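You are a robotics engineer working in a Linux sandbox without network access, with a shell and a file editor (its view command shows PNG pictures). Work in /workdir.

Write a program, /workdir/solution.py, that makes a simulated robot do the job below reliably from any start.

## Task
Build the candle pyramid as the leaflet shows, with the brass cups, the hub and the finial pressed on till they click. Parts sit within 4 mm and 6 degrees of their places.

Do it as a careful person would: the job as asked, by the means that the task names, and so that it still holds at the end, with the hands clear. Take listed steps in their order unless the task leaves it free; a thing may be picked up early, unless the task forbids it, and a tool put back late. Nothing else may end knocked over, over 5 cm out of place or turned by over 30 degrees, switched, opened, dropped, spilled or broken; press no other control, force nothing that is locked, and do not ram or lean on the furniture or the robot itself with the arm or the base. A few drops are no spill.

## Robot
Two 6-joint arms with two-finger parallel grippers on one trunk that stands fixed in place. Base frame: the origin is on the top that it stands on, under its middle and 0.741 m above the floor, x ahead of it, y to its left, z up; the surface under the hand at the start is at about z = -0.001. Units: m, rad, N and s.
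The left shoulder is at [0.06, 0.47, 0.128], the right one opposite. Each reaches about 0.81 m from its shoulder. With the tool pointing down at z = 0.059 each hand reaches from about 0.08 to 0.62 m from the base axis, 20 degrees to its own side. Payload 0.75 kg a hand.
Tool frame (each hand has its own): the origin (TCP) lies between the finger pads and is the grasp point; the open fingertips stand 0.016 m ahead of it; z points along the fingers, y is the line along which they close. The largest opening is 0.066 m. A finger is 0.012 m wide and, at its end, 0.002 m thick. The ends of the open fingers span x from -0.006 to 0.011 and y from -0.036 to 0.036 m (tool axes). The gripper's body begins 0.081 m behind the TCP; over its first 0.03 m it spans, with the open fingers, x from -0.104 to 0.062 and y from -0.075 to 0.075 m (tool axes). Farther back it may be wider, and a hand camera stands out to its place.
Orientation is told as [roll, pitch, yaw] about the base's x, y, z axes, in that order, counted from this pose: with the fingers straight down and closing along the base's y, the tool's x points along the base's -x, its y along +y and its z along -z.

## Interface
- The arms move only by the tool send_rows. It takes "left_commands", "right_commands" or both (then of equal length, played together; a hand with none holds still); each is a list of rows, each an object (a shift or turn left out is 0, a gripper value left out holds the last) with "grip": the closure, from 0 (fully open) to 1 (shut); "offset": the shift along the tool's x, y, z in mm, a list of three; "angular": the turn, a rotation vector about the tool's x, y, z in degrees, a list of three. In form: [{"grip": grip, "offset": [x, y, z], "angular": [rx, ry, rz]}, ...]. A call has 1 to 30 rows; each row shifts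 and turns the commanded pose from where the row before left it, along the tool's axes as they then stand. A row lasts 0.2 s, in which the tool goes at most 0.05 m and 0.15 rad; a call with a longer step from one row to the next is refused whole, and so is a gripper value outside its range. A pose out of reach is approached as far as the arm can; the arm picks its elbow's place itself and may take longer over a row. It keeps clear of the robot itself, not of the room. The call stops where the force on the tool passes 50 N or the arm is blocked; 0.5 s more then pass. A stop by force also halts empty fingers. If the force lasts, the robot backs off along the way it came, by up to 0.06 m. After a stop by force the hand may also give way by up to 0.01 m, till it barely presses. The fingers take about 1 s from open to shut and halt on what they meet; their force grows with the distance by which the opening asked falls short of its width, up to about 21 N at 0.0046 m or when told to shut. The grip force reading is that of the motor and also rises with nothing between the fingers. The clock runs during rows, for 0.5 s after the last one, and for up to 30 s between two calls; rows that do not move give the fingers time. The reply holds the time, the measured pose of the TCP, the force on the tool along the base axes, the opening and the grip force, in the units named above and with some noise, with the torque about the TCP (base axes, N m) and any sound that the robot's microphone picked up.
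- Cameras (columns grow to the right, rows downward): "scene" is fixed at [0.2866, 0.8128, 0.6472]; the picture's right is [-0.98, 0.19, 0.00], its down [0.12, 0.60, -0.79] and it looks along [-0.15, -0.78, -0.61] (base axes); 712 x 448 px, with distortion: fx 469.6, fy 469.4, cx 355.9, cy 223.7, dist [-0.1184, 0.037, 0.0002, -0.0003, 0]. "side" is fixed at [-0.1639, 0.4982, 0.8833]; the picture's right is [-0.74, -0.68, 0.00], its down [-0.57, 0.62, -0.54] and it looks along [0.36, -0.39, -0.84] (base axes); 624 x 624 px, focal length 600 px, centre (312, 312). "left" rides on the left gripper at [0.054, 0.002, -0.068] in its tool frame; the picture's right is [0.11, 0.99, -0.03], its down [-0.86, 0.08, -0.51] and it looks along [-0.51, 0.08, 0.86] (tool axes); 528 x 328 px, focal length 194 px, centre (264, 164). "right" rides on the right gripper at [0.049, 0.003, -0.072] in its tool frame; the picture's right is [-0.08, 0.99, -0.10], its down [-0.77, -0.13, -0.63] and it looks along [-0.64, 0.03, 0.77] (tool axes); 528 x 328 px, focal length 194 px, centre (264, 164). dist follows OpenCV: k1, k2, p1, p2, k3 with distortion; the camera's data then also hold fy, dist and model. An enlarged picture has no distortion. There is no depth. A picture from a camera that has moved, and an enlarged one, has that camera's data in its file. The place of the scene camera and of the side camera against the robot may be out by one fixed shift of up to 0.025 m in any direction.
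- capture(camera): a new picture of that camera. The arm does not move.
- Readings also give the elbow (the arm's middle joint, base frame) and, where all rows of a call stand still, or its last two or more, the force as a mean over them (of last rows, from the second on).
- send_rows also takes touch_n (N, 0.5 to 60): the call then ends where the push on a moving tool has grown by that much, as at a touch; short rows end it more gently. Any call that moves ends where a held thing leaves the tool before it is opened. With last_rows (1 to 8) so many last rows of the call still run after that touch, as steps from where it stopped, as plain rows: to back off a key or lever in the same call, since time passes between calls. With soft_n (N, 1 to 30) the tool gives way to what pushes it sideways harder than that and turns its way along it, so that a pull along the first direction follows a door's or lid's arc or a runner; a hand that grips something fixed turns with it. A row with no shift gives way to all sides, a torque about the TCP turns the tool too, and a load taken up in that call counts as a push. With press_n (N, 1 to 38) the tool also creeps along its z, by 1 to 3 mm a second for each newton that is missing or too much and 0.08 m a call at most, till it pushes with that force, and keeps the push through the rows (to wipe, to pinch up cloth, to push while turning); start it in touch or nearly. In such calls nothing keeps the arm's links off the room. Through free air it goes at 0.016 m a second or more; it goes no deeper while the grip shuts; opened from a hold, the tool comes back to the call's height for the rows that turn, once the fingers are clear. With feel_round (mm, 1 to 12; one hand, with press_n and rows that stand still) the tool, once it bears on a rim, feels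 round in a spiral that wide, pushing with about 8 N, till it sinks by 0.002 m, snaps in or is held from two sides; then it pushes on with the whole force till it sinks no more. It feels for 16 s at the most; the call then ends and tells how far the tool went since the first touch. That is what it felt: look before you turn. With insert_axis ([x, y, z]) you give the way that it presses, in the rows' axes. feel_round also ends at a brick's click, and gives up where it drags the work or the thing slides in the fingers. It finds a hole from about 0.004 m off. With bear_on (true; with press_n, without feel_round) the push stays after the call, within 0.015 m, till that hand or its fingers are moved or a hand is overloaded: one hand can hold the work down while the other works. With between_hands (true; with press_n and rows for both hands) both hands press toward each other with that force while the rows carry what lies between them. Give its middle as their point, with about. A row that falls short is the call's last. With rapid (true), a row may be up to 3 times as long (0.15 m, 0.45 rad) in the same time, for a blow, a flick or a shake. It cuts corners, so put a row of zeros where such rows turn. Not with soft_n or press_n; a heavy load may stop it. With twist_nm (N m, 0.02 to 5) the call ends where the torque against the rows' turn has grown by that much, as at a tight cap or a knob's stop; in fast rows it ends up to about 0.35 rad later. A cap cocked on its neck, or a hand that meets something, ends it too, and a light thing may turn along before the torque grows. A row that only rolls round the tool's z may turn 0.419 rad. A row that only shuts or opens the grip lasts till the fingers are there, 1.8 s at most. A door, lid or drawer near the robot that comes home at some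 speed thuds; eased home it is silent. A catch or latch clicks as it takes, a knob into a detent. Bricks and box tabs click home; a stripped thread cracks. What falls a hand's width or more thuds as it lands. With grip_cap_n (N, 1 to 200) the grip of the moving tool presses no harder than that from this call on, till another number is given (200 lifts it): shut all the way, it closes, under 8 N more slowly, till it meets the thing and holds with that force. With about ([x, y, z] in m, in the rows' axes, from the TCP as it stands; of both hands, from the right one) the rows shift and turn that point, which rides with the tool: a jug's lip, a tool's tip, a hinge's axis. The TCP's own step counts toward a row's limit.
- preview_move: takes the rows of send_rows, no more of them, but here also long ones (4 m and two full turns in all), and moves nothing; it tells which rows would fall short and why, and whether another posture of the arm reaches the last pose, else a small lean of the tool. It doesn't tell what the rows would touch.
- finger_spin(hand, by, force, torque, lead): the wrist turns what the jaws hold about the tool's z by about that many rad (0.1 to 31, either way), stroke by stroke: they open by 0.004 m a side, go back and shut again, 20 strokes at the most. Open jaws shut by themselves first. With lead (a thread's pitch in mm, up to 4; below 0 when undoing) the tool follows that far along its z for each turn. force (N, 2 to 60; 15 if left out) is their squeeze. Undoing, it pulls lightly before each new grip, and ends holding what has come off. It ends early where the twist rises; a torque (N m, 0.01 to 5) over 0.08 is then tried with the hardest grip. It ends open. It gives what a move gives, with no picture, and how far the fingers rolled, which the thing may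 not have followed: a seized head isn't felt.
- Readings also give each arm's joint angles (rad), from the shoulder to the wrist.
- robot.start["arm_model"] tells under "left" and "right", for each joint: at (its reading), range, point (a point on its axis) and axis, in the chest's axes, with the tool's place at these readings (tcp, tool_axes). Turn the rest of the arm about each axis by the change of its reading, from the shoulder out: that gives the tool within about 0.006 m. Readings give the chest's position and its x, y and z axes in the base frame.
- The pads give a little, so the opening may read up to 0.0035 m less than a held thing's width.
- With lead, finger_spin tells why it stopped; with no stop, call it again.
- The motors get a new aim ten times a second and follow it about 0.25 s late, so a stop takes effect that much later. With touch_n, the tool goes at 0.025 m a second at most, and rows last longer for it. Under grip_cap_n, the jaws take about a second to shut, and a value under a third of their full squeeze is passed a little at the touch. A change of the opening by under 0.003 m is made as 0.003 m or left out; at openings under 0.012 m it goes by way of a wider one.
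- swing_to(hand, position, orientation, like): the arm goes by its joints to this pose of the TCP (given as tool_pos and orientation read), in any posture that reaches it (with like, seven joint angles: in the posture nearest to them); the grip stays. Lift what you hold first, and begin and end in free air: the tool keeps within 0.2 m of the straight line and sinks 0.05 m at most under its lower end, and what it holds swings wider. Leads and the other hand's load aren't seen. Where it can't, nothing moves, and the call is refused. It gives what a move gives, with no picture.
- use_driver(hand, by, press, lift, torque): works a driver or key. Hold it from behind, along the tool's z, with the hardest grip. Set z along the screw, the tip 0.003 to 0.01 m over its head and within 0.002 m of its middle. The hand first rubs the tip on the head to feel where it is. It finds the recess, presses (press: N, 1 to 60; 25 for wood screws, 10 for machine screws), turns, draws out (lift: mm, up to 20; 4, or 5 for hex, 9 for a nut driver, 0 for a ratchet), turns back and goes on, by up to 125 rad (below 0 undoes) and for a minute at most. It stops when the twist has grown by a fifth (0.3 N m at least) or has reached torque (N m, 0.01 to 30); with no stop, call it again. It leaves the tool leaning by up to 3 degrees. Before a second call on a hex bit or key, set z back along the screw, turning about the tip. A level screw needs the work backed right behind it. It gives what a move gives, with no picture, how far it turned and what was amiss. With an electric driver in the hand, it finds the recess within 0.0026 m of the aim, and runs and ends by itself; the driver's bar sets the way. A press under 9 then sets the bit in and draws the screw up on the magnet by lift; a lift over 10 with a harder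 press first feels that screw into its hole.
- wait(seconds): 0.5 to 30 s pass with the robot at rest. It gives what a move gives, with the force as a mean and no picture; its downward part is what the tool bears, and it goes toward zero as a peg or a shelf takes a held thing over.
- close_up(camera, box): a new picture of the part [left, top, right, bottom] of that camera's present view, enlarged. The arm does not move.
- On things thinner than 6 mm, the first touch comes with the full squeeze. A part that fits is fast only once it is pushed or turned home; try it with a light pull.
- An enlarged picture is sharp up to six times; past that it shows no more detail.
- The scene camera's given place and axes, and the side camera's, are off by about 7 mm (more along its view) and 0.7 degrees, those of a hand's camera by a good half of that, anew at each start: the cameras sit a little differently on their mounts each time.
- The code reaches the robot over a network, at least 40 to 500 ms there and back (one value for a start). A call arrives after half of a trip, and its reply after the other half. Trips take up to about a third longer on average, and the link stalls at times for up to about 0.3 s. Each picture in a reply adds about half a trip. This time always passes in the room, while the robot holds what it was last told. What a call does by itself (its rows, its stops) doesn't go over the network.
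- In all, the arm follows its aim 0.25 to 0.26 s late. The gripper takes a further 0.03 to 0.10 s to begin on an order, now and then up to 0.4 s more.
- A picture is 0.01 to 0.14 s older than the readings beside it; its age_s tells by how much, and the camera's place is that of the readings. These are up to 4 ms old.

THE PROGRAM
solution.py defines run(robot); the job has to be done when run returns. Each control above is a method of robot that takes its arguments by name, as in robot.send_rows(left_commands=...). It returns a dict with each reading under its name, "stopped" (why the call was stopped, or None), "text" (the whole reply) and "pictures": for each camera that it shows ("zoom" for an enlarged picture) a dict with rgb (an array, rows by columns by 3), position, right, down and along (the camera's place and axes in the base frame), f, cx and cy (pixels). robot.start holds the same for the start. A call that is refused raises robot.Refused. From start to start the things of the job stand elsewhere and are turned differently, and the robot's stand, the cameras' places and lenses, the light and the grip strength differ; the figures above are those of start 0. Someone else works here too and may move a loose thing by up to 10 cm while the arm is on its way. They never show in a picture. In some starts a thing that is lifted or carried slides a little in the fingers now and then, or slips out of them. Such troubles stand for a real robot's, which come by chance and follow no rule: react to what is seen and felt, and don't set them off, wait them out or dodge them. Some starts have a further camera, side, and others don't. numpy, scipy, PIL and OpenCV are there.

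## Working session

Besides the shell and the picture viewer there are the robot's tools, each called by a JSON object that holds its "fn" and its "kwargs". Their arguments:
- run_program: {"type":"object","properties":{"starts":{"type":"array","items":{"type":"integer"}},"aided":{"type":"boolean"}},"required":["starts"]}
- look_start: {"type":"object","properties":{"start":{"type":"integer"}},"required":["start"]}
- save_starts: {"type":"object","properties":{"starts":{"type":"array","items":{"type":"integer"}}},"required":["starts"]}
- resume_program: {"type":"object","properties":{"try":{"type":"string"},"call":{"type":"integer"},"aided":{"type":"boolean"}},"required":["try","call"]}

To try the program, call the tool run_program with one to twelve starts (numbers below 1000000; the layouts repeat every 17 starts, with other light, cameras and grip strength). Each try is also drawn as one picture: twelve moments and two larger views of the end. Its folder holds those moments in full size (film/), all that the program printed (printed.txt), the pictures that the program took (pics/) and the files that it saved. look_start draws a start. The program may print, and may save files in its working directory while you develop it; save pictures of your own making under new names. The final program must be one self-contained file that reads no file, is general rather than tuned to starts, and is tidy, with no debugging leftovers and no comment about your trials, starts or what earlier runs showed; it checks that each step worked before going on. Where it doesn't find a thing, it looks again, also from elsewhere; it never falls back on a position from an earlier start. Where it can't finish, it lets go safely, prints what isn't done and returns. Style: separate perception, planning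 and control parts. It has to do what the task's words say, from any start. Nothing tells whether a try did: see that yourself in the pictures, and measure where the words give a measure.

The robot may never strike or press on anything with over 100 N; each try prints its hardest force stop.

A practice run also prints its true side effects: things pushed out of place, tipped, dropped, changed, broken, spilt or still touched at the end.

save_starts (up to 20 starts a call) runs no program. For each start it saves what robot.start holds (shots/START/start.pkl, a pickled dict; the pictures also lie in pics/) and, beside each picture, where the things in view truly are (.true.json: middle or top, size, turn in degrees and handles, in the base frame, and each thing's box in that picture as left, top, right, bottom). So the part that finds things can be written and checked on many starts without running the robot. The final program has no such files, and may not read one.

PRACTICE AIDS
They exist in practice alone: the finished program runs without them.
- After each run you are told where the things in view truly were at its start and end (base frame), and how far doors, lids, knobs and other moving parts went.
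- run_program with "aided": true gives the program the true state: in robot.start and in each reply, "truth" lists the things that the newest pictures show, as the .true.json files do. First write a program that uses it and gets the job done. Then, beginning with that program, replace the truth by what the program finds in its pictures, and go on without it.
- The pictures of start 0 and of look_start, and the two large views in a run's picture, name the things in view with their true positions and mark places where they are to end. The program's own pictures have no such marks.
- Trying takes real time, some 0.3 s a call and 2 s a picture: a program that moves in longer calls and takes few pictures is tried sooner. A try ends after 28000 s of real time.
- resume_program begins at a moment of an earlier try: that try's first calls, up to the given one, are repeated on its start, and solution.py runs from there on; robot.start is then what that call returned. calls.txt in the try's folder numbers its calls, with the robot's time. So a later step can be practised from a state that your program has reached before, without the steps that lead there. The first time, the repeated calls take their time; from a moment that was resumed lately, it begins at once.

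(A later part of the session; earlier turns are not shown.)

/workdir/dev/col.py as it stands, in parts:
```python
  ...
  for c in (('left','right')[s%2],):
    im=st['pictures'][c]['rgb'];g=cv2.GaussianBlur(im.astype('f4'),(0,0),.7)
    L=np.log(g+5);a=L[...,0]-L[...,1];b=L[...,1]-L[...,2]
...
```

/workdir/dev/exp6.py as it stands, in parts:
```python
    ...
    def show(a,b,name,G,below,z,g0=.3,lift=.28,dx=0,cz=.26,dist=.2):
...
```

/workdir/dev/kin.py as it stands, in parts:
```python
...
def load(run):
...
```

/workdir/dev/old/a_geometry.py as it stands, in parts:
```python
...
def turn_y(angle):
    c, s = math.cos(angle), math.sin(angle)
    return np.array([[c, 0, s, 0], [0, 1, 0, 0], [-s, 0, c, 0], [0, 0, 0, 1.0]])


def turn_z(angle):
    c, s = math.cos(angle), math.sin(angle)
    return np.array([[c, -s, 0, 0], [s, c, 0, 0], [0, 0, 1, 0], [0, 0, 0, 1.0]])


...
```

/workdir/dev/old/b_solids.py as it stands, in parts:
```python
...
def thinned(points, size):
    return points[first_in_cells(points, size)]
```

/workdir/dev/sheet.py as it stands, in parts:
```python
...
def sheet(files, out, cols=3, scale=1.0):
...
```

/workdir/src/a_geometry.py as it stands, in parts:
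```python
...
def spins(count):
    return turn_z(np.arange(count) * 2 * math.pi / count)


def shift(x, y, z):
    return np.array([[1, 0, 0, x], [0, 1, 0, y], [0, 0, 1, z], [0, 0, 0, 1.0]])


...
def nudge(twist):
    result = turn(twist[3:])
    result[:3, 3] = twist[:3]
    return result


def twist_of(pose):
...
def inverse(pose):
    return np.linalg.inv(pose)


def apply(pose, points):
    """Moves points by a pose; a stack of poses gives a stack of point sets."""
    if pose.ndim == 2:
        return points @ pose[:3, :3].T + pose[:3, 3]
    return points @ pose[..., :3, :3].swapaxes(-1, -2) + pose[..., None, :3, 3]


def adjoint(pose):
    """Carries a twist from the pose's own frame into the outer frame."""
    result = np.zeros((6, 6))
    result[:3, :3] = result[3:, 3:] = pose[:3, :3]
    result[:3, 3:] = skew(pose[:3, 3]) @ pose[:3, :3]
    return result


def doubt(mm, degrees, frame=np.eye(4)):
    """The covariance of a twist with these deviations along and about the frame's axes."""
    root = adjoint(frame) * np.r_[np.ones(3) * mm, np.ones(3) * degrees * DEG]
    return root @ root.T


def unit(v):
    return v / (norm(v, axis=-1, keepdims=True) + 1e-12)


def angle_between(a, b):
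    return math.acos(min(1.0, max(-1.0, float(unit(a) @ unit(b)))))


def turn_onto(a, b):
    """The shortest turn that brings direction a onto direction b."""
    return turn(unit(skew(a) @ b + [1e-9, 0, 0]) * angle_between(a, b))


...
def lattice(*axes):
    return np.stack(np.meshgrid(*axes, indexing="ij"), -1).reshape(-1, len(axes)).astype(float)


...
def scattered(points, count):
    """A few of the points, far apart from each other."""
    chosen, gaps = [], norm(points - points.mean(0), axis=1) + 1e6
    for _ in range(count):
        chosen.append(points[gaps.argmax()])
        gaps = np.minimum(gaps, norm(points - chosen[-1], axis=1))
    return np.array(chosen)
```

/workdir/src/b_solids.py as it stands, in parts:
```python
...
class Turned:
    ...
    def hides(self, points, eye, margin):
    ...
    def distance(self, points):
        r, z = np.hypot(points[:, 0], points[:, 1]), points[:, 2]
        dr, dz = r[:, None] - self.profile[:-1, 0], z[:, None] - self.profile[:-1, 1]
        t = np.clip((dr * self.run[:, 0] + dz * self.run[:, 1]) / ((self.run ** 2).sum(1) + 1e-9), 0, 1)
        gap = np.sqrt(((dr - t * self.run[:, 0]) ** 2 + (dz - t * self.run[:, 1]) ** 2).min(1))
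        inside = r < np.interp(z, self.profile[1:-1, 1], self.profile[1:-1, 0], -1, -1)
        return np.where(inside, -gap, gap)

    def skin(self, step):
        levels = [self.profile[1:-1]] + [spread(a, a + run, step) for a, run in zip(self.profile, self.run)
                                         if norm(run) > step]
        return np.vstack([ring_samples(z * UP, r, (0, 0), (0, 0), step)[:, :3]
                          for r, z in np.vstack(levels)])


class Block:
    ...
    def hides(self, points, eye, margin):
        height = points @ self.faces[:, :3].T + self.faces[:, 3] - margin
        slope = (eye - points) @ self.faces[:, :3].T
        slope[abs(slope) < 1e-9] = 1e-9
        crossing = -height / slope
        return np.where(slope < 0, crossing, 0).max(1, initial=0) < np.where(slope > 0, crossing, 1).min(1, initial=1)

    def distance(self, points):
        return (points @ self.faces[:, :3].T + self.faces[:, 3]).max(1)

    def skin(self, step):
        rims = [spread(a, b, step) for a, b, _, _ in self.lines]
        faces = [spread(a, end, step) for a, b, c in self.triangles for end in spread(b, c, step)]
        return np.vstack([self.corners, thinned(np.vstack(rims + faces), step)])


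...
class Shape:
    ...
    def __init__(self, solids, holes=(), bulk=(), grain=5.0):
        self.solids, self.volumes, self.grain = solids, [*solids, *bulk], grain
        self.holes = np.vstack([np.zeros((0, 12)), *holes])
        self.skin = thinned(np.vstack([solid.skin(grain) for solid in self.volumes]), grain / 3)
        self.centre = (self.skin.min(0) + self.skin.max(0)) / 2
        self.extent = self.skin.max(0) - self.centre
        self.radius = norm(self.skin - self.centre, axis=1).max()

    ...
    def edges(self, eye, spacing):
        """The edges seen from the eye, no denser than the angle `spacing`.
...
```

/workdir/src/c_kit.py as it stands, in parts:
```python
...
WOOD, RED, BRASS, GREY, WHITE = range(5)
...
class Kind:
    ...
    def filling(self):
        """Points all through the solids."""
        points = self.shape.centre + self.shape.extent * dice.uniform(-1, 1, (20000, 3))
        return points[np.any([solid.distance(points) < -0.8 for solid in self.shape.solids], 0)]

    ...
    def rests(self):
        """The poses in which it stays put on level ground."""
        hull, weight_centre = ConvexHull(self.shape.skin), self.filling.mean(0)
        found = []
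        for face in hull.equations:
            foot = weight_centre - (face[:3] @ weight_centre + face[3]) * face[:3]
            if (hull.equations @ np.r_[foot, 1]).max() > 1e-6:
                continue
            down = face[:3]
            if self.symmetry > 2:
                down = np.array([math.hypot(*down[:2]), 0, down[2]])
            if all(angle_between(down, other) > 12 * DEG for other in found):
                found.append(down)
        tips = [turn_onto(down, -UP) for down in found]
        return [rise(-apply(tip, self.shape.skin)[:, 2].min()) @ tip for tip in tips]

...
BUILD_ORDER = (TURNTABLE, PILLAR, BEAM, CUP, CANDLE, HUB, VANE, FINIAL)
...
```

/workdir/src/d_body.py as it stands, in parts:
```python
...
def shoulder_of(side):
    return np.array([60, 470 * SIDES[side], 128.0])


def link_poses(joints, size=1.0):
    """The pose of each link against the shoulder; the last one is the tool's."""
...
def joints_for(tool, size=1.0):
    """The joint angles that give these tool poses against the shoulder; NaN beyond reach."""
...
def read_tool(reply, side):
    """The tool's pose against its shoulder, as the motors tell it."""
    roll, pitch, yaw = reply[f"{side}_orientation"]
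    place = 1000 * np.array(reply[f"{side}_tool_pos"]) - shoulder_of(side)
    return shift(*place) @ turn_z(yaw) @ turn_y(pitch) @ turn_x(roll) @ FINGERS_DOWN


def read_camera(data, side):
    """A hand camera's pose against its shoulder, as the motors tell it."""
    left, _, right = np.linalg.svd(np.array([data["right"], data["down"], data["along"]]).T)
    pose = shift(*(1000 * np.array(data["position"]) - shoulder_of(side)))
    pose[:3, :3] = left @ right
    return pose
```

```bash
cd /workdir && cat dev/col.py | head -8; cat > src/e_belief.py <<'E'


# ======================================================================================
# Perception: one joint estimate of the arms' calibration and of where everything is.
# ======================================================================================

PICTURE_JITTER = np.repeat([0.2, 0.06 * DEG], 3)

Sighting = namedtuple("Sighting", "thing picture seen rows offset")


class Belief:
    """A Gaussian prior over all unknowns, and the sightings that are not yet folded into it."""

    def __init__(self):
        self.unknowns, self.sightings = [], []
        self.drift, self.prior = np.zeros(0), np.zeros((0, 0))
        self.covariance = self.prior

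    def commit(self):
        for unknown in self.unknowns:
            unknown.anchor = unknown.value
        self.sightings, self.drift, self.prior = [], 0 * self.drift, self.covariance

    def enrol(self, unknown, covariance):
        self.commit()
        slot = slice(len(self.drift), len(self.drift) + len(covariance))
        self.unknowns.append(unknown)
        self.drift = np.zeros(slot.stop)
        self.prior = self.covariance = np.pad(self.prior, (0, len(covariance)))
        self.prior[slot, slot] = covariance
        return slot

    def learn(self, sightings):
        """Solves for all unknowns, and for a small error in the pose of each picture."""
        self.sightings += sightings
        pictures = list(dict.fromkeys(sighting.picture for sighting in self.sightings))
        count = len(self.drift)
        state = np.r_[self.drift, np.zeros(6 * len(pictures))]
        stiffness = np.eye(len(state))
        stiffness[:count, :count] = inverse(self.prior)
        for step in range(4):
            normal, pull = stiffness.copy(), -stiffness @ state
            for thing, picture, seen, rows, offset in self.sightings:
                expected = inverse(picture.pose()) @ thing.pose(picture.posture)
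                jitter = count + 6 * pictures.index(picture) + np.arange(6)
                slope = np.zeros((6, len(state)))
                slope[:, :count] = rows @ thing.jacobian_in(picture)
                slope[:, jitter] = rows @ adjoint(inverse(expected)) * PICTURE_JITTER
                misfit = offset - rows @ twist_of(inverse(seen) @ expected) - slope[:, jitter] @ state[jitter]
                weight = 1 / (1 + misfit @ misfit / 12) if step > 1 else 1
                normal += weight * slope.T @ slope
                pull += weight * slope.T @ misfit
            state += np.linalg.solve(normal, pull)
            self.drift = state[:count]
            for unknown in self.unknowns:
                unknown.update()
        covariance = inverse(normal)[:count, :count]
        self.covariance = (covariance + covariance.T) / 2


class Unknown:
    def __init__(self, belief, value, covariance):
        self.belief, self.anchor, self.value = belief, value, value
        self.slot = belief.enrol(self, covariance)

    def update(self):
        self.value = self.anchor + self.belief.drift[self.slot]

    def loosen(self, covariance):
        """Allows that it has changed by about this much."""
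        self.belief.commit()
        self.belief.prior[self.slot, self.slot] += covariance


class Frame(Unknown):
    """A pose against a parent: another frame, an arm's tool or, with None, the table."""

    def __init__(self, belief, parent, value, covariance):
        super().__init__(belief, value, covariance)
        self.parent = parent

    def update(self):
        self.value = self.anchor @ nudge(self.belief.drift[self.slot])

    def pose(self, posture=None):
        return self.parent.pose(posture) @ self.value if self.parent else self.value

    def jacobian(self, posture):
        result = self.parent.jacobian(posture) if self.parent else np.zeros((6, len(self.belief.drift)))
        result[:, self.slot] = adjoint(self.pose(posture))
        return result

    def jacobian_in(self, picture):
        """How the unknowns move this frame against the picture's camera, in its own axes."""
        change = self.jacobian(picture.posture) - picture.chain.camera.jacobian(picture.posture)
        return adjoint(inverse(self.pose(picture.posture))) @ change

    def put(self, parent, pose, covariance):
        """Forgets what was known and starts anew from this pose, riding on this parent."""
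        self.belief.commit()
        self.parent = parent
        self.anchor = self.value = inverse(parent.pose()) @ pose if parent else pose
        self.belief.prior[self.slot, :] = self.belief.prior[:, self.slot] = 0
        self.loosen(covariance)


class Thing(Frame):
    def __init__(self, belief, kind, pose, covariance):
        super().__init__(belief, None, pose, covariance)
        self.kind, self.seat = kind, None

    def centre(self):
        return apply(self.pose(), self.kind.shape.centre)

    def body(self):
        return Body(self, self.kind.shape, self.pose())


def level_doubt(kind, pose, mm, degrees):
    """Deviations along and about the table's axes at the thing's centre."""
    return doubt(np.array(mm), np.array(degrees), inverse(pose) @ shift(*apply(pose, kind.shape.centre)))


class Chain:
    """An arm as it truly stands. A posture gives the joint readings and finger gap of each chain."""

    def __init__(self, belief, side, size, start):
        self.belief, self.side, self.scale = belief, side, size
        self.read(start)
        self.lens = start["pictures"][side]
        self.bracket = inverse(read_tool(start, side)) @ read_camera(self.lens, side)
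        self.mount = Frame(belief, None, np.eye(4), doubt(np.array([7, 7, 9]), 0.6))
        self.offsets = Unknown(belief, np.zeros(6), np.diag(np.square([0.025, 0.025, 0.025, 0.06, 0.05, 0.06])))
        self.camera = Frame(belief, self, self.bracket, doubt(5, 0.5))

    def read(self, reply):
        self.joints = joints_for(read_tool(reply, self.side))
        self.gap = 1000 * reply[f"{self.side}_finger_gap"]

    @property
    def size(self):
        return self.scale.value[0]

    def shoulder(self):
        return shift(*self.size * shoulder_of(self.side)) @ self.mount.value

    def links(self, joints):
        shoulder = self.shoulder()
        return [shoulder @ pose for pose in link_poses(joints + self.offsets.value, self.size)]

    def tool(self, joints):
        return self.links(joints)[-1]

    def pose(self, posture=None):
        return self.tool(posture[self][0] if posture else self.joints)

    def solve(self, tool):
        return joints_for(inverse(self.shoulder()) @ tool, self.size) - self.offsets.value

    def screws(self, joints, point):
        """How each joint shifts this point of the hand and turns the hand."""
        links = np.array(self.links(joints))
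        axes = links[range(6), :3, JOINT_AXES]
        return np.hstack([np.cross(axes, point - links[:, :3, 3]), axes]).T

    def jacobian(self, posture):
        result = np.zeros((6, len(self.belief.drift)))
        result[:, self.mount.slot] = adjoint(self.shoulder())
        result[:, self.offsets.slot] = self.screws(posture[self][0], np.zeros(3))
        result[:3, self.scale.slot] = self.pose(posture)[:3, 3:] / self.size
        return result

    def bodies(self, joints, gap):
        """Fingers, palm, forearm and upper arm; their poses include the robot's size."""
        links, grow = self.links(joints), np.diag([self.size] * 3 + [1])
        fingers = [Body(self, shape, links[5] @ grow @ shift(0, sign * gap / 2, 0)) for sign, shape in FINGERS.items()]
        return fingers + [Body(self, shape, links[i] @ grow) for shape, i in ((PALM, 5), (FOREARM, 2), (UPPER_ARM, 1))]

    def stand(self):
        pose = self.shoulder() @ turn_z(math.pi * (SIDES[self.side] < 0)) @ np.diag([self.size] * 3 + [1])
        return [Body(None, FOOT, pose), Body(None, PLATE, pose)]
E
cat > src/f_pictures.py <<'E'


# ======================================================================================
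# Perception: matching a shape's edges to pictures.
# ======================================================================================

DIRECTIONS = 12
DARK_LEVEL = 20


def contrast(change):
    """A change of colour, with hue counting for more than brightness."""
    mean = change.mean(-1, keepdims=True)
    return mean + 2.5 * (change - mean)


def ramp(values, low, high):
    return np.clip((values - low) / (high - low), 0, 1)


class View:
    """What a hand camera takes in, with the arms in a given posture."""

    def __init__(self, chain, posture, lens):
        self.chain, self.posture = chain, posture
        self.focal, self.centre = lens["f"], np.array([lens["cx"], lens["cy"]]) - 0.5
        self.size = np.array(np.shape(lens["rgb"])[1::-1])

    def pose(self):
        return self.chain.camera.pose(self.posture)

    def project(self, points):
        local = apply(inverse(self.pose()), points)
        return local[..., :2] / np.maximum(local[..., 2:], 1) * self.focal + self.centre

    def robot_screens(self):
        return [body for chain, stance in self.posture.items()
                for body in chain.bodies(*stance)[:2 if chain is self.chain else None]]

    def shows(self, points, screens):
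        """Which of the points are in the picture and not hidden by the robot or these bodies."""
        pixels, eye = self.project(points), self.pose()[:3, 3]
        shown = ((pixels > 3) & (pixels < self.size - 4)).all(1)
        for _, shape, pose in screens + self.robot_screens():
            into = inverse(pose)
            shown[shown] = ~shape.hides(apply(into, points[shown]), apply(into, eye), 0.3)
        return shown


class Picture(View):
    def __init__(self, chain, posture, data):
        super().__init__(chain, posture, data)
        self.image = cv2.GaussianBlur(np.float32(data["rgb"]), (0, 0), 0.7)
        self.ridge_maps = {}

    @cached_property
    def edge_maps(self):
        """How strong an edge each pixel shows, for each direction."""
        tone = np.log(self.image + DARK_LEVEL)
        gx, gy = contrast(cv2.Sobel(tone, -1, 1, 0) / 8), contrast(cv2.Sobel(tone, -1, 0, 1) / 8)
        xx, xy, yy = (gx * gx).mean(2), (gx * gy).mean(2), (gy * gy).mean(2)
        maps = []
        for i in range(DIRECTIONS):
            c, s = math.cos(i * math.pi / DIRECTIONS), math.sin(i * math.pi / DIRECTIONS)
            across = c * c * xx + 2 * c * s * xy + s * s * yy
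            energy = np.maximum(across - 5 * (xx + yy - across), 0)
            maps.append(np.uint8(255 * energy / (energy + 0.045 ** 2)))
        return maps

    def ridges(self, tolerance):
        """The edge maps, widened by this many pixels."""
        if tolerance not in self.ridge_maps:
            width = 2 * tolerance + 1
            self.ridge_maps[tolerance] = np.array([
                cv2.blur(cv2.dilate(layer, np.ones((width, width))), (width, width)) for layer in self.edge_maps])
        return self.ridge_maps[tolerance]

    def crossings(self, pixels, normals, reach):
        """The edges met along each normal: their offsets, and their strengths from 0 to 1."""
        steps = np.arange(-reach - 1.5, reach + 1.6, 0.5)
        line = pixels[:, None] + steps[:, None] * normals[:, None]
        aside = 1.5 * normals[:, None, ::-1] * [1, -1]
        lines = [cv2.remap(self.image, np.float32(line + side * aside), None, cv2.INTER_CUBIC,
                           borderMode=cv2.BORDER_REPLICATE) for side in (-1, 0, 1)]
        profile = sum(lines) / 3
        level = cv2.blur(profile, (13, 1))[:, 1:-1] + DARK_LEVEL
        change = profile[:, 2:] - profile[:, :-2]
        across = (contrast(change / level) ** 2).mean(2)
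        along = (contrast((lines[2] - lines[0])[:, 1:-1] / (3 * level)) ** 2).mean(2)
        steepness = norm(contrast(change), axis=2)
        before, here, after = steepness[:, :-2], steepness[:, 1:-1], steepness[:, 2:]
        energy = np.maximum(across - 3 * along, 0)[:, 1:-1] * ((here >= before) & (here > after))
        offsets = steps[2:-2] + np.clip(0.25 * (before - after) / np.minimum(before - 2 * here + after, -1e-6), -1, 1)
        return offsets, energy / (energy + 0.03 ** 2)

    def colour_map(self, colour):
        """How much each pixel has this colour, and whether it tells anything about it."""
        red, green, blue = np.moveaxis(np.log(np.maximum(self.image - DARK_LEVEL, 4)), 2, 0)
        warmth, yellow = red - green, green - blue
        warm = ramp(warmth, 0.09, 0.17)
        likeness = {
            WOOD: lambda: warm * ramp(yellow - 0.3 * warmth, 0.0, 0.1) * ramp(yellow, 0.85, 0.7),
            RED: lambda: ramp(warmth - yellow, 0.25, 0.45),
            BRASS: lambda: ramp(warmth, 0.03, 0.1) * ramp(yellow - warmth, 0.15, 0.3) * ramp(yellow, 0.35, 0.5),
            GREY: lambda: ramp(warmth, -0.09, -0.03),
            WHITE: lambda: ramp(blue, math.log(120), math.log(160)) * ramp(abs(red - blue), 0.32, 0.22),
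        }[colour]()
        return np.float32(likeness), np.float32(warm < 0.5 if colour in (GREY, WHITE) else np.ones_like(warm))


class Outline:
    """The edges that a shape should show in a picture, and how a twist of the shape moves them."""

    def __init__(self, picture, shape, pose, screens, spacing):
        self.picture, self.seen = picture, inverse(picture.pose()) @ pose
        points, planes, sorts = shape.edges(inverse(self.seen)[:3, 3], spacing / picture.focal)
        shown = picture.shows(apply(pose, points), screens)
        points, self.sorts, axes = points[shown], sorts[shown], self.seen[:3, :3]
        local = apply(self.seen, points)
        rays, self.scales = local[:, :2] / local[:, 2:], picture.focal / local[:, 2]
        self.pixels = rays * picture.focal + picture.centre
        self.normals = unit(planes[shown] @ axes[:2].T)
        slope = (axes[:2] - rays[:, :, None] * axes[2]) * self.scales[:, None, None]
        self.motion = np.concatenate([slope, np.cross(points[:, None], slope)], 2)
        self.across = (self.motion * self.normals[:, :, None]).sum(1)
        self.weights = np.where(self.sorts == CREASE, 0.3, 1.0)

    def scores(self, twists, tolerance):
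        some = slice(None, None, len(self.pixels) // 150 + 1)
        moved = self.pixels[some, :, None] + self.motion[some] @ twists.T + 0.5
        column, row = (np.clip(moved[:, i], 0, self.picture.size[i] - 1).astype(int) for i in range(2))
        heading = np.arctan2(self.normals[some, 1], self.normals[some, 0])
        layer = np.round(heading * DIRECTIONS / math.pi).astype(int) % DIRECTIONS
        return some.step * self.weights[some] @ self.picture.ridges(tolerance)[layer[:, None], row, column] / 255


def search(outlines, covariance):
    """The twist, drawn from this covariance, that lays the outlines best on the pictures' edges."""
    root = np.linalg.cholesky(covariance + doubt(0.01, 0.01))
    across = np.vstack([outline.across for outline in outlines]) @ root
    grip, total = across.T @ across / len(across), sum(outline.weights.sum() for outline in outlines)
    draws = np.vstack([np.zeros(6), dice.normal(size=(1500, 6))])
    for tolerance in [t for t in (16, 8, 4) if t < math.sqrt(np.trace(grip)) / 2] + [2, 2, 1]:
        scores = sum(outline.scores(draws @ root.T, tolerance) for outline in outlines) / total
        best = draws[np.argsort(0.004 * (draws ** 2).sum(1) - scores)[:20]]
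        scatter = np.linalg.cholesky(inverse(3 * np.eye(6) + 3 * grip / tolerance ** 2))
        draws = np.vstack([best, np.repeat(best, 30, 0) + dice.normal(size=(600, 6)) @ scatter.T])
    return root @ draws[0]


Match = namedtuple("Match", "outline information pull found count")


def snap(outlines, covariance, origin, reach):
    """Draws the outlines onto the nearest edges. Gives the twist and each picture's match."""
    crossings = [outline.picture.crossings(outline.pixels, outline.normals, reach) for outline in outlines]
    stiffness, twist = inverse(covariance + doubt(0.01, 0.01)), np.zeros(6)
    for slack in np.geomspace(reach, max(1.0, reach / 3), 5):
        matches = []
        for outline, (offsets, strengths) in zip(outlines, crossings):
            misses = (offsets - (outline.across @ twist)[:, None]) / np.hypot(slack, 0.2 * outline.scales)[:, None]
            support = strengths / (1 + misses ** 2) ** 2
            chosen = np.arange(len(support)), support.argmax(1)
            weights = support[chosen] * min(0.5, 15 / len(support)) / (0.4 ** 2 + (0.2 * outline.scales) ** 2)
            found = outline.weights @ (strengths / (1 + misses ** 4)).max(1)
            matches.append(Match(outline, (outline.across.T * weights) @ outline.across,
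                                 (outline.across.T * weights) @ offsets[chosen], found, outline.weights.sum()))
        twist = np.linalg.solve(stiffness + sum(match.information for match in matches),
                                stiffness @ origin + sum(match.pull for match in matches))
    return twist, matches


def outlines_of(shape, pose, pictures, screens, spacing=2.0):
    outlines = [Outline(picture, shape, pose, screens, spacing) for picture in pictures]
    return [outline for outline in outlines if outline.weights.sum() >= 10]


def fit(shape, guess, covariance, pictures, screens):
    """The pose near the guess at which the shape matches the pictures, and the matches."""
    pose, matches = guess, []
    for share in (1.0, 0.15):
        outlines = outlines_of(shape, pose, pictures, screens, 3.0)
        if outlines:
            pose = pose @ nudge(search(outlines, share * covariance))
    for reach in (4, 2.5):
        outlines = outlines_of(shape, pose, pictures, screens)
        twist, matches = snap(outlines, covariance, twist_of(inverse(pose) @ guess), reach)
        pose = pose @ nudge(twist)
    return pose, matches


def quality(matches):
    """The share of the expected edges that the pictures show."""
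    return sum(match.found for match in matches) / (sum(match.count for match in matches) + 3)


def sighting_of(thing, match):
    rows = np.linalg.cholesky(match.information + inverse(doubt(1000, 1000))).T
    return Sighting(thing, match.outline.picture, match.outline.seen, rows, np.linalg.solve(rows.T, match.pull))
E
cat > src/g_finding.py <<'E'


# ======================================================================================
# Perception: finding things and keeping track of them.
# ======================================================================================

WORK_AREA = np.array([(-20, -540), (700, 540)])
GOOD_MATCH = 0.45

Find = namedtuple("Find", "score pose")


class ColourHull:
    """Where, over an area of the table, the pictures show a kind's colour that no known body explains."""

    def __init__(self, kind, pictures, area, known):
        self.kind, self.cell = kind, max(2.5, kind.shape.radius / 25)
        self.border = int(kind.shape.radius / self.cell) + 6
        self.corner = area[0] - self.border * self.cell
        self.rows, self.columns = ((area[1] - area[0]) / self.cell).astype(int) + 2 * self.border
        top = max(apply(pose, kind.shape.skin)[:, 2].max() for pose in kind.poses)
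        self.heights = (np.arange(int(top / (2 * self.cell)) + 1) + 0.5) * 2 * self.cell
        layers = (len(self.heights), self.rows, self.columns)
        votes, voters, least = (np.full(layers, value, np.float32) for value in (0.1, 0.3, 1.0))
        for picture in pictures:
            evidence = self.evidence(picture, known)
            for i, height in enumerate(self.heights):
                vote, voter = cv2.split(self.warp(evidence, picture, height))
                votes[i] += vote
                voters[i] += voter
                np.minimum(least[i], vote + 1 - voter, out=least[i])
        self.support = votes / voters
        self.solid = np.minimum(least, self.support)

    def evidence(self, picture, known):
        likeness, telling = picture.colour_map(self.kind.colour)
        for _, shape, pose in known + picture.robot_screens():
            points = apply(pose, shape.skin)
            points = points[apply(inverse(picture.pose()), points)[:, 2] > 3]
            if len(points):
                rim = cv2.convexHull(np.int32(picture.project(points)))
                cv2.fillConvexPoly(telling, rim, 0)
                cv2.polylines(telling, [rim], True, 0, 3)
        row, column = np.indices(telling.shape)
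        right, down, ahead = picture.pose()[2, :3]
        telling[right * (column - picture.centre[0]) + down * (row - picture.centre[1]) + ahead * picture.focal > 0] = 0
        return cv2.merge([likeness * telling, telling])

    def warp(self, image, picture, height):
        grid = np.array([(0, self.cell, self.corner[0]), (self.cell, 0, self.corner[1]), (0, 0, height), (0, 0, 1)])
        lens = np.array([(picture.focal, 0, picture.centre[0]), (0, picture.focal, picture.centre[1]), (0, 0, 1)])
        return cv2.warpPerspective(image, lens @ inverse(picture.pose())[:3] @ grid, (self.columns, self.rows),
                                   flags=cv2.INTER_LINEAR | cv2.WARP_INVERSE_MAP)

    def lookup(self, volume, cells, points):
        layer = np.clip(points[:, 2] / (2 * self.cell), 0, len(self.heights) - 1).astype(int)
        row, column = np.round(points[:, :2] / self.cell).astype(int).T
        return volume.ravel()[cells[:, None] + (layer * self.rows + row) * self.columns + column].mean(1)

    def surround(self, pose):
        """Points close beside the shape as it is seen from above."""
        shape = self.kind.shape
        points = shape.centre + (shape.extent + 3 * self.cell) * dice.uniform(-1, 1, (6000, 3))
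        points = points[(abs(shape.distance(points) - 2 * self.cell) < 0.5 * self.cell) & (apply(pose, points)[:, 2] > 0)]
        for height in (1e4, -1e4):
            points = points[~shape.hides(points, apply(inverse(pose), height * UP), self.cell)]
        return scattered(points, 30)

    def guesses(self):
        """Poses at which the colour fills the shape but not its surroundings, the best first."""
        kind, found = self.kind, []
        cells = np.arange(self.rows * self.columns).reshape(self.rows, -1)
        cells = cells[self.border:-self.border, self.border:-self.border].ravel()
        inside = np.vstack([kind.filling[:20], scattered(kind.filling[:500], 15)])
        for rest in kind.poses:
            rest = shift(*-apply(rest, kind.shape.centre)[:2], 0) @ rest
            core = apply(rest, kind.filling[:500])
            core = core[norm(core[:, :2], axis=1).argsort()[:3]] * UP
            likely = cells[self.lookup(self.support, cells, core) > 0.4]
            poses = spins(1 if kind.symmetry > 2 and abs(rest[2, 2]) > 0.99 else 48) @ rest
            beside = self.surround(rest)
            scores = np.array([self.lookup(self.support, likely, apply(pose, inside))
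                               - self.lookup(self.solid, likely, apply(pose, beside)) for pose in poses])
            places = self.corner + self.cell * np.stack(np.divmod(likely, self.columns), 1)
            for _ in range(2 * kind.count + 4):
                if scores.max(initial=0) < 0.2:
                    break
                i, j = np.unravel_index(scores.argmax(), scores.shape)
                found.append(Find(scores[i, j], shift(*places[j], 0) @ poses[i]))
                alike = np.cos((np.arange(len(poses)) - i) * 2 * math.pi / len(poses)) > 0.77
                scores[np.ix_(alike, norm(places - places[j], axis=1) < 7 * self.cell)] = 0
        return sorted(found, key=lambda find: -find.score)


def overlap(shape, pose, other):
    return (shape.distance(apply(inverse(other) @ pose, shape.skin)) < 2).mean() > 0.05


class Scene:
    """Both arms and all the things that have been found."""

    def __init__(self, start):
        self.belief, self.things = Belief(), []
        size = Unknown(self.belief, np.ones(1), np.diag([0.05 ** 2]))
        self.chains = [Chain(self.belief, side, size, start) for side in SIDES]

    def posture(self):
        return {chain: (chain.joints, chain.gap) for chain in self.chains}

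    def of(self, kind):
        return [thing for thing in self.things if thing.kind is kind]

    def bodies(self, *without):
        return [thing.body() for thing in self.things if thing not in without]

    def add(self, kind, pose, covariance):
        self.things.append(Thing(self.belief, kind, pose, covariance))
        return self.things[-1]

    def observe(self, thing, pictures):
        """Looks for the thing about where it should be, learns from what is seen and tells the quality."""
        shape, screens = thing.kind.shape, self.bodies(thing)
        slope = thing.jacobian_in(pictures[0])
        covariance = slope @ self.belief.covariance @ slope.T + doubt(0.3, 0.1)
        pose, _ = fit(shape, thing.pose(), covariance, pictures, screens)
        matches = [snap([outline], doubt(0.7, 0.7, shift(*shape.centre)), np.zeros(6), 3)[1][0]
                   for outline in outlines_of(shape, pose, pictures, screens)]
        if quality(matches) > GOOD_MATCH:
            self.belief.learn([sighting_of(thing, match) for match in matches if quality([match]) > 0.7 * GOOD_MATCH])
        return quality(matches)

    def finds(self, kind, pictures, area, count, without=None):
        """Up to so many poses, best first, at which the pictures show a thing of this kind that is not yet known."""
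        screens = self.bodies(without)
        known = [body for body in screens if body.owner.kind.colour in (kind.colour, WHITE)]
        stands = [body for chain in self.chains for body in chain.stand()]
        found = []
        for score, guess in ColourHull(kind, pictures, area, known + stands).guesses()[:3 * count + 5]:
            points = apply(guess, kind.filling[:30])
            clearest = sorted(pictures, key=lambda picture: -picture.shows(points, screens).mean() ** 2
                              * picture.focal / norm(picture.pose()[:3, 3] - points[0]))[:3]
            slack = max(3, kind.shape.radius / 20)
            height, tilt = (3, 5) if kind.pinches else (0.5, 0.5)
            covariance = level_doubt(kind, guess, (slack, slack, height), (tilt, tilt, 20 if kind.symmetry > 2 else 5))
            pose, matches = fit(kind.shape, guess, covariance, clearest, screens)
            if quality(matches) > GOOD_MATCH:
                found.append(Find(quality(matches) + 0.5 * score, pose))
        chosen = []
        for _, pose in sorted(found, key=lambda find: -find.score):
            if len(chosen) < count and not any(overlap(kind.shape, pose, other) for other in chosen):
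                chosen.append(pose)
        return chosen
E
cat > dev/new.py <<'E'
import glob
for _f in sorted(glob.glob('/workdir/src/*.py')): exec(compile(open(_f).read(),_f,'exec'))
np.set_printoptions(precision=2,suppress=True,linewidth=200)
E
cd dev && time python - <<'E'
from new import *
for k in BUILD_ORDER: print(k.name,len(k.shape.skin),[(round(angle_between(r[:3,2],UP)/DEG),round(r[2,3],1)) for r in k.rests])
print([len(s.skin) for s in (FINGERS[1],PALM,FOREARM,UPPER_ARM,BASE.shape)])
E
```

```text
from pfit import *
ims=[]
def ramp(v,a,b): return np.clip((v-a)/(b-a),0,1)
for s in range(17):
  st=pickle.load(open(f'../shots/{s}/start.pkl','rb'))
  for c in (('left','right')[s%2],):
    im=st['pictures'][c]['rgb'];g=cv2.GaussianBlur(im.astype('f4'),(0,0),.7)
    L=np.log(g+5);a=L[...,0]-L[...,1];b=L[...,1]-L[...,2]
turntable 805 [(106, np.float64(43.0)), (0, np.float64(0.0)), (180, np.float64(144.0))]
pillar 508 [(90, np.float64(8.0)), (0, np.float64(0.0)), (180, np.float64(139.0))]
beam 432 [(0, np.float64(0.0)), (90, np.float64(11.0)), (90, np.float64(73.0)), (90, np.float64(73.0)), (90, np.float64(11.0)), (180, np.float64(12.0))]
cup 194 [(109, np.float64(18.1)), (45, np.float64(2.2)), (180, np.float64(27.0)), (0, np.float64(0.0))]
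candle 216 [(90, np.float64(7.0)), (0, np.float64(0.0)), (180, np.float64(75.5))]
hub 423 [(145, np.float64(30.4)), (90, np.float64(27.0)), (180, np.float64(35.0)), (0, np.float64(0.0))]
vane 266 [(90, np.float64(5.7)), (167, np.float64(25.3)), (132, np.float64(20.2)), (75, np.float64(2.1)), (44, np.float64(1.6)), (31, np.float64(1.3)), (90, np.float64(4.6)), (90, np.float64(92.0))]
finial 168 [(89, np.float64(8.5)), (180, np.float64(47.0)), (0, np.float64(0.0))]
[237, 344, 148, 110, 584]
real	0m0.462s
user	0m0.585s
sys	0m0.067s
```

```bash
cd /workdir && python - <<'E'
s=open('src/c_kit.py').read()
old=s[s.index('        hull, weight_centre = ConvexHull'):s.index('        tips = [turn_onto')]
new='''        skin = self.shape.skin - self.filling.mean(0)
        faces, wobbles = ConvexHull(skin).equations, (spins(12) @ turn_y(12 * DEG))[:, :3, 2]
        found = []
        for down, height in zip(faces[:, :3], -faces[:, 3]):
            stands = (faces @ np.r_[height * down, 1]).max() < 1e-6
            if stands and (skin @ apply(turn_onto(UP, down), wobbles).T).max(0).min() > height:
                if self.symmetry > 2:
                    down = np.array([math.hypot(*down[:2]), 0, down[2]])
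                if all(angle_between(down, other) > 12 * DEG for other in found):
                    found.append(down)
'''
open('src/c_kit.py','w').write(s.replace(old,new))
s=open('src/b_solids.py').read()
s=s.replace("        self.skin = thinned(np.vstack([solid.skin(grain) for solid in self.volumes]), grain / 3)","        self.skin = np.vstack([solid.skin(grain) for solid in self.volumes])")
open('src/b_solids.py','w').write(s)
s=open('src/f_pictures.py').read()
s=s.replace("np.log(np.maximum(self.image - DARK_LEVEL, 4))","np.log(self.image + 5)").replace("math.log(120), math.log(160)","math.log(140), math.log(180)")
open('src/f_pictures.py','w').write(s)
E
cd dev && cat > colt.py <<'E'
from new import *
import pickle,sheet
def classes(p):
    out=np.zeros(p.image.shape,'f4')
    for c,col in((GREY,(90,90,90)),(WHITE,(255,255,255)),(WOOD,(255,80,0)),(RED,(0,0,255)),(BRASS,(0,255,255))):
        l,t=p.colour_map(c);l=(l*t)[...,None];out=out*(1-l)+l*np.array(col)
    return np.hstack([p.image[...,::-1],out]).astype('u1')
if __name__=='__main__':
  ims=[]
  for s in range(0,17,2):
    st=pickle.load(open(f'../shots/{s}/start.pkl','rb'));c=('left','right')[s//2%2]
    ims.append(classes(Picture(None,None,st['pictures'][c])))
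  sheet.sheet(ims,'../view/a.png',3,.55)
  for k in BUILD_ORDER: print(k.name,len(k.shape.skin),[(round(angle_between(r[:3,2],UP)/DEG),round(float(r[2,3]),1)) for r in k.rests])
E
python colt.py
```

```text
turntable 902 [(106, 43.0), (0, 0.0)]
pillar 516 [(90, 8.0)]
beam 432 [(0, 0.0), (90, 11.0), (90, 11.0), (180, 12.0)]
cup 220 [(110, 18.5), (45, 2.2), (180, 27.0), (0, 0.0)]
candle 252 [(90, 7.0), (0, 0.0)]
hub 459 [(144, 30.5), (90, 27.0), (0, 0.0)]
vane 272 [(58, 1.8), (90, 5.7), (167, 25.3), (132, 20.2), (78, 3.0), (31, 1.3), (44, 1.6), (90, 4.6)]
finial 192 [(89, 8.5), (0, 0.0)]
```

View /workdir/view/a.png

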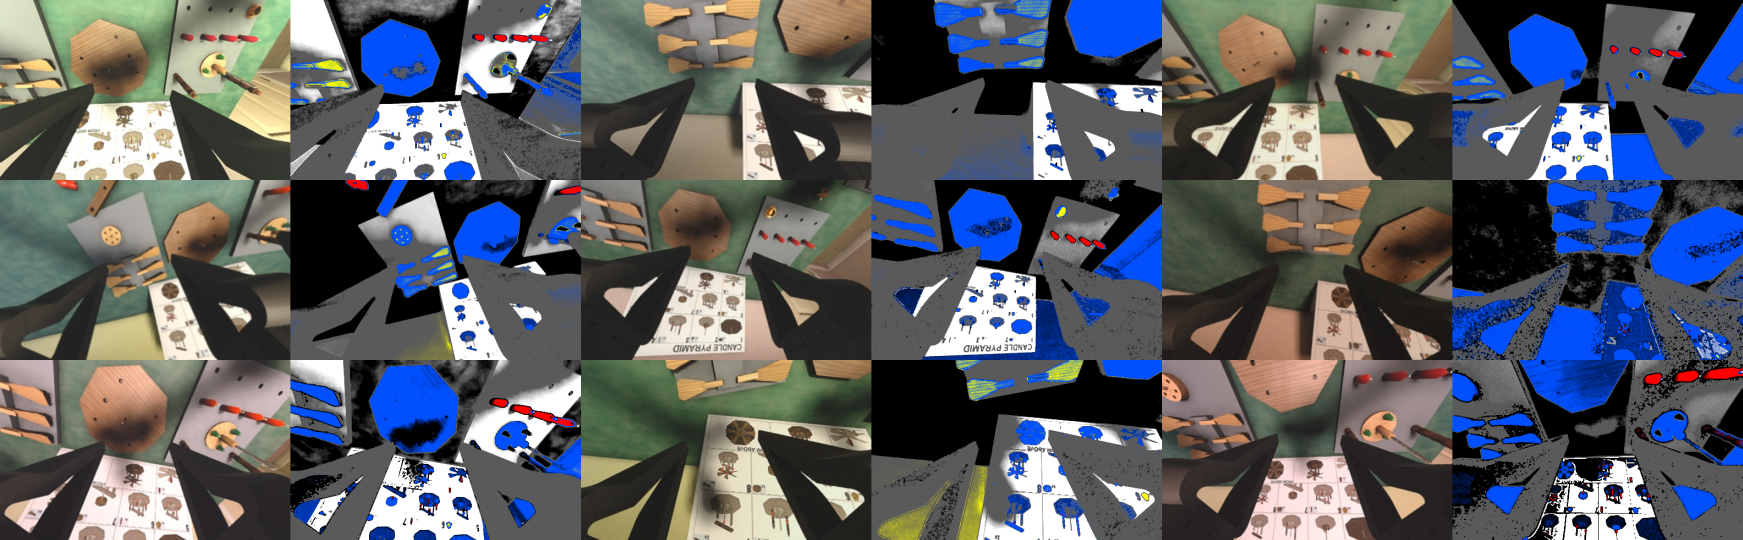

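```bash
cd /workdir/dev && python - <<'E'
from new import *
import pickle,json,glob
for s in range(17):
    st=pickle.load(open(f'../shots/{s}/start.pkl','rb'));sc=Scene(st);out=[]
    for ch in sc.chains:
        p=Picture(ch,sc.posture(),st['pictures'][ch.side]);L=np.log(p.image+5);ab=np.stack([L[...,0]-L[...,1],L[...,1]-L[...,2]],-1)
        pts=np.vstack([apply(b.pose,lattice([0,3,6],[sg*4,sg*6],np.arange(-25,0,2))) for b,sg in zip(ch.bodies(ch.joints,ch.gap),(1,-1))]);u=p.project(pts).astype(int)
        u=u[(u[:,1]<328)&(u[:,0]<528)&(u[:,0]>=0)]
        f=np.median(ab[u[:,1],u[:,0]],0);lv=np.median(p.image[u[:,1],u[:,0],1])
        m=(p.image.max(2)<248);B=p.image[...,2]*m;w=np.median(ab[B>=np.percentile(B,97)],0)
        g=np.median(ab[ab[...,0]<=np.percentile(ab[...,0],10)],0);wd=np.median(ab[ab[...,0]>=np.percentile(ab[...,0],95)],0)
        out+=['F',(f*100).astype(int),int(lv),'W',(w*100).astype(int),'T',(g*100).astype(int),'wd',(wd*100).astype(int),'|']
    print(s,*out)
E
```

```text
0 F [-1 11] 50 W [-2 12] T [-28  33] wd [28 34] | F [0 3] 34 W [3 8] T [-27  17] wd [29 38] |
1 F [10  5] 39 W [10  8] T [-6 21] wd [39 23] | F [1 0] 30 W [5 4] T [-19  17] wd [36 22] |
2 F [8 0] 32 W [5 3] T [-12  13] wd [30 29] | F [2 0] 36 W [5 6] T [-19  11] wd [27 34] |
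3 F [ 0 -5] 40 W [ 3 -1] T [-19  14] wd [29 14] | F [11  4] 32 W [14  7] T [-11  22] wd [40 21] |
4 F [1 6] 29 W [0 8] T [-24  29] wd [32 34] | F [-4  4] 35 W [-2  7] T [-34  24] wd [27 29] |
5 F [9 2] 37 W [11  3] T [-9 19] wd [37 26] | F [-2  5] 39 W [0 9] T [-31  22] wd [26 39] |
6 F [-1  0] 28 W [2 5] T [-24  12] wd [32 32] | F [0 1] 37 W [3 6] T [-25   7] wd [30 34] |
7 F [-3  9] 39 W [-1 13] T [-30  25] wd [25 36] | F [-1  0] 31 W [1 1] T [-27   5] wd [26 20] |
8 F [-1  1] 31 W [2 5] T [-20  25] wd [30 29] | F [ 0 -1] 35 W [5 0] T [-23  13] wd [30 20] |
9 F [8 2] 35 W [13  5] T [-11  33] wd [38 22] | F [-3 -1] 32 W [5 5] T [-30  34] wd [31 27] |
10 F [5 2] 34 W [9 8] T [-11  22] wd [35 29] | F [8 5] 26 W [15 10] T [-14  22] wd [42 41] |
11 F [4 7] 31 W [2 9] T [-21  17] wd [34 38] | F [0 0] 33 W [2 2] T [-27   5] wd [32 25] |
12 F [ 7 -4] 42 W [8 1] T [-8 15] wd [37 28] | F [9 0] 30 W [13  4] T [-12  18] wd [36 25] |
13 F [0 3] 35 W [2 6] T [-24  21] wd [25 31] | F [6 7] 33 W [ 8 10] T [-22  19] wd [28 30] |
14 F [0 9] 36 W [ 0 13] T [-26  40] wd [24 37] | F [0 8] 34 W [ 0 12] T [-32  36] wd [25 40] |
15 F [12  7] 32 W [12 12] T [-15  32] wd [43 40] | F [0 2] 33 W [3 7] T [-31  20] wd [31 36] |
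16 F [ 9 -2] 32 W [12  1] T [-14  13] wd [39 26] | F [ 5 -1] 29 W [8 3] T [-25   7] wd [31 30] |
```

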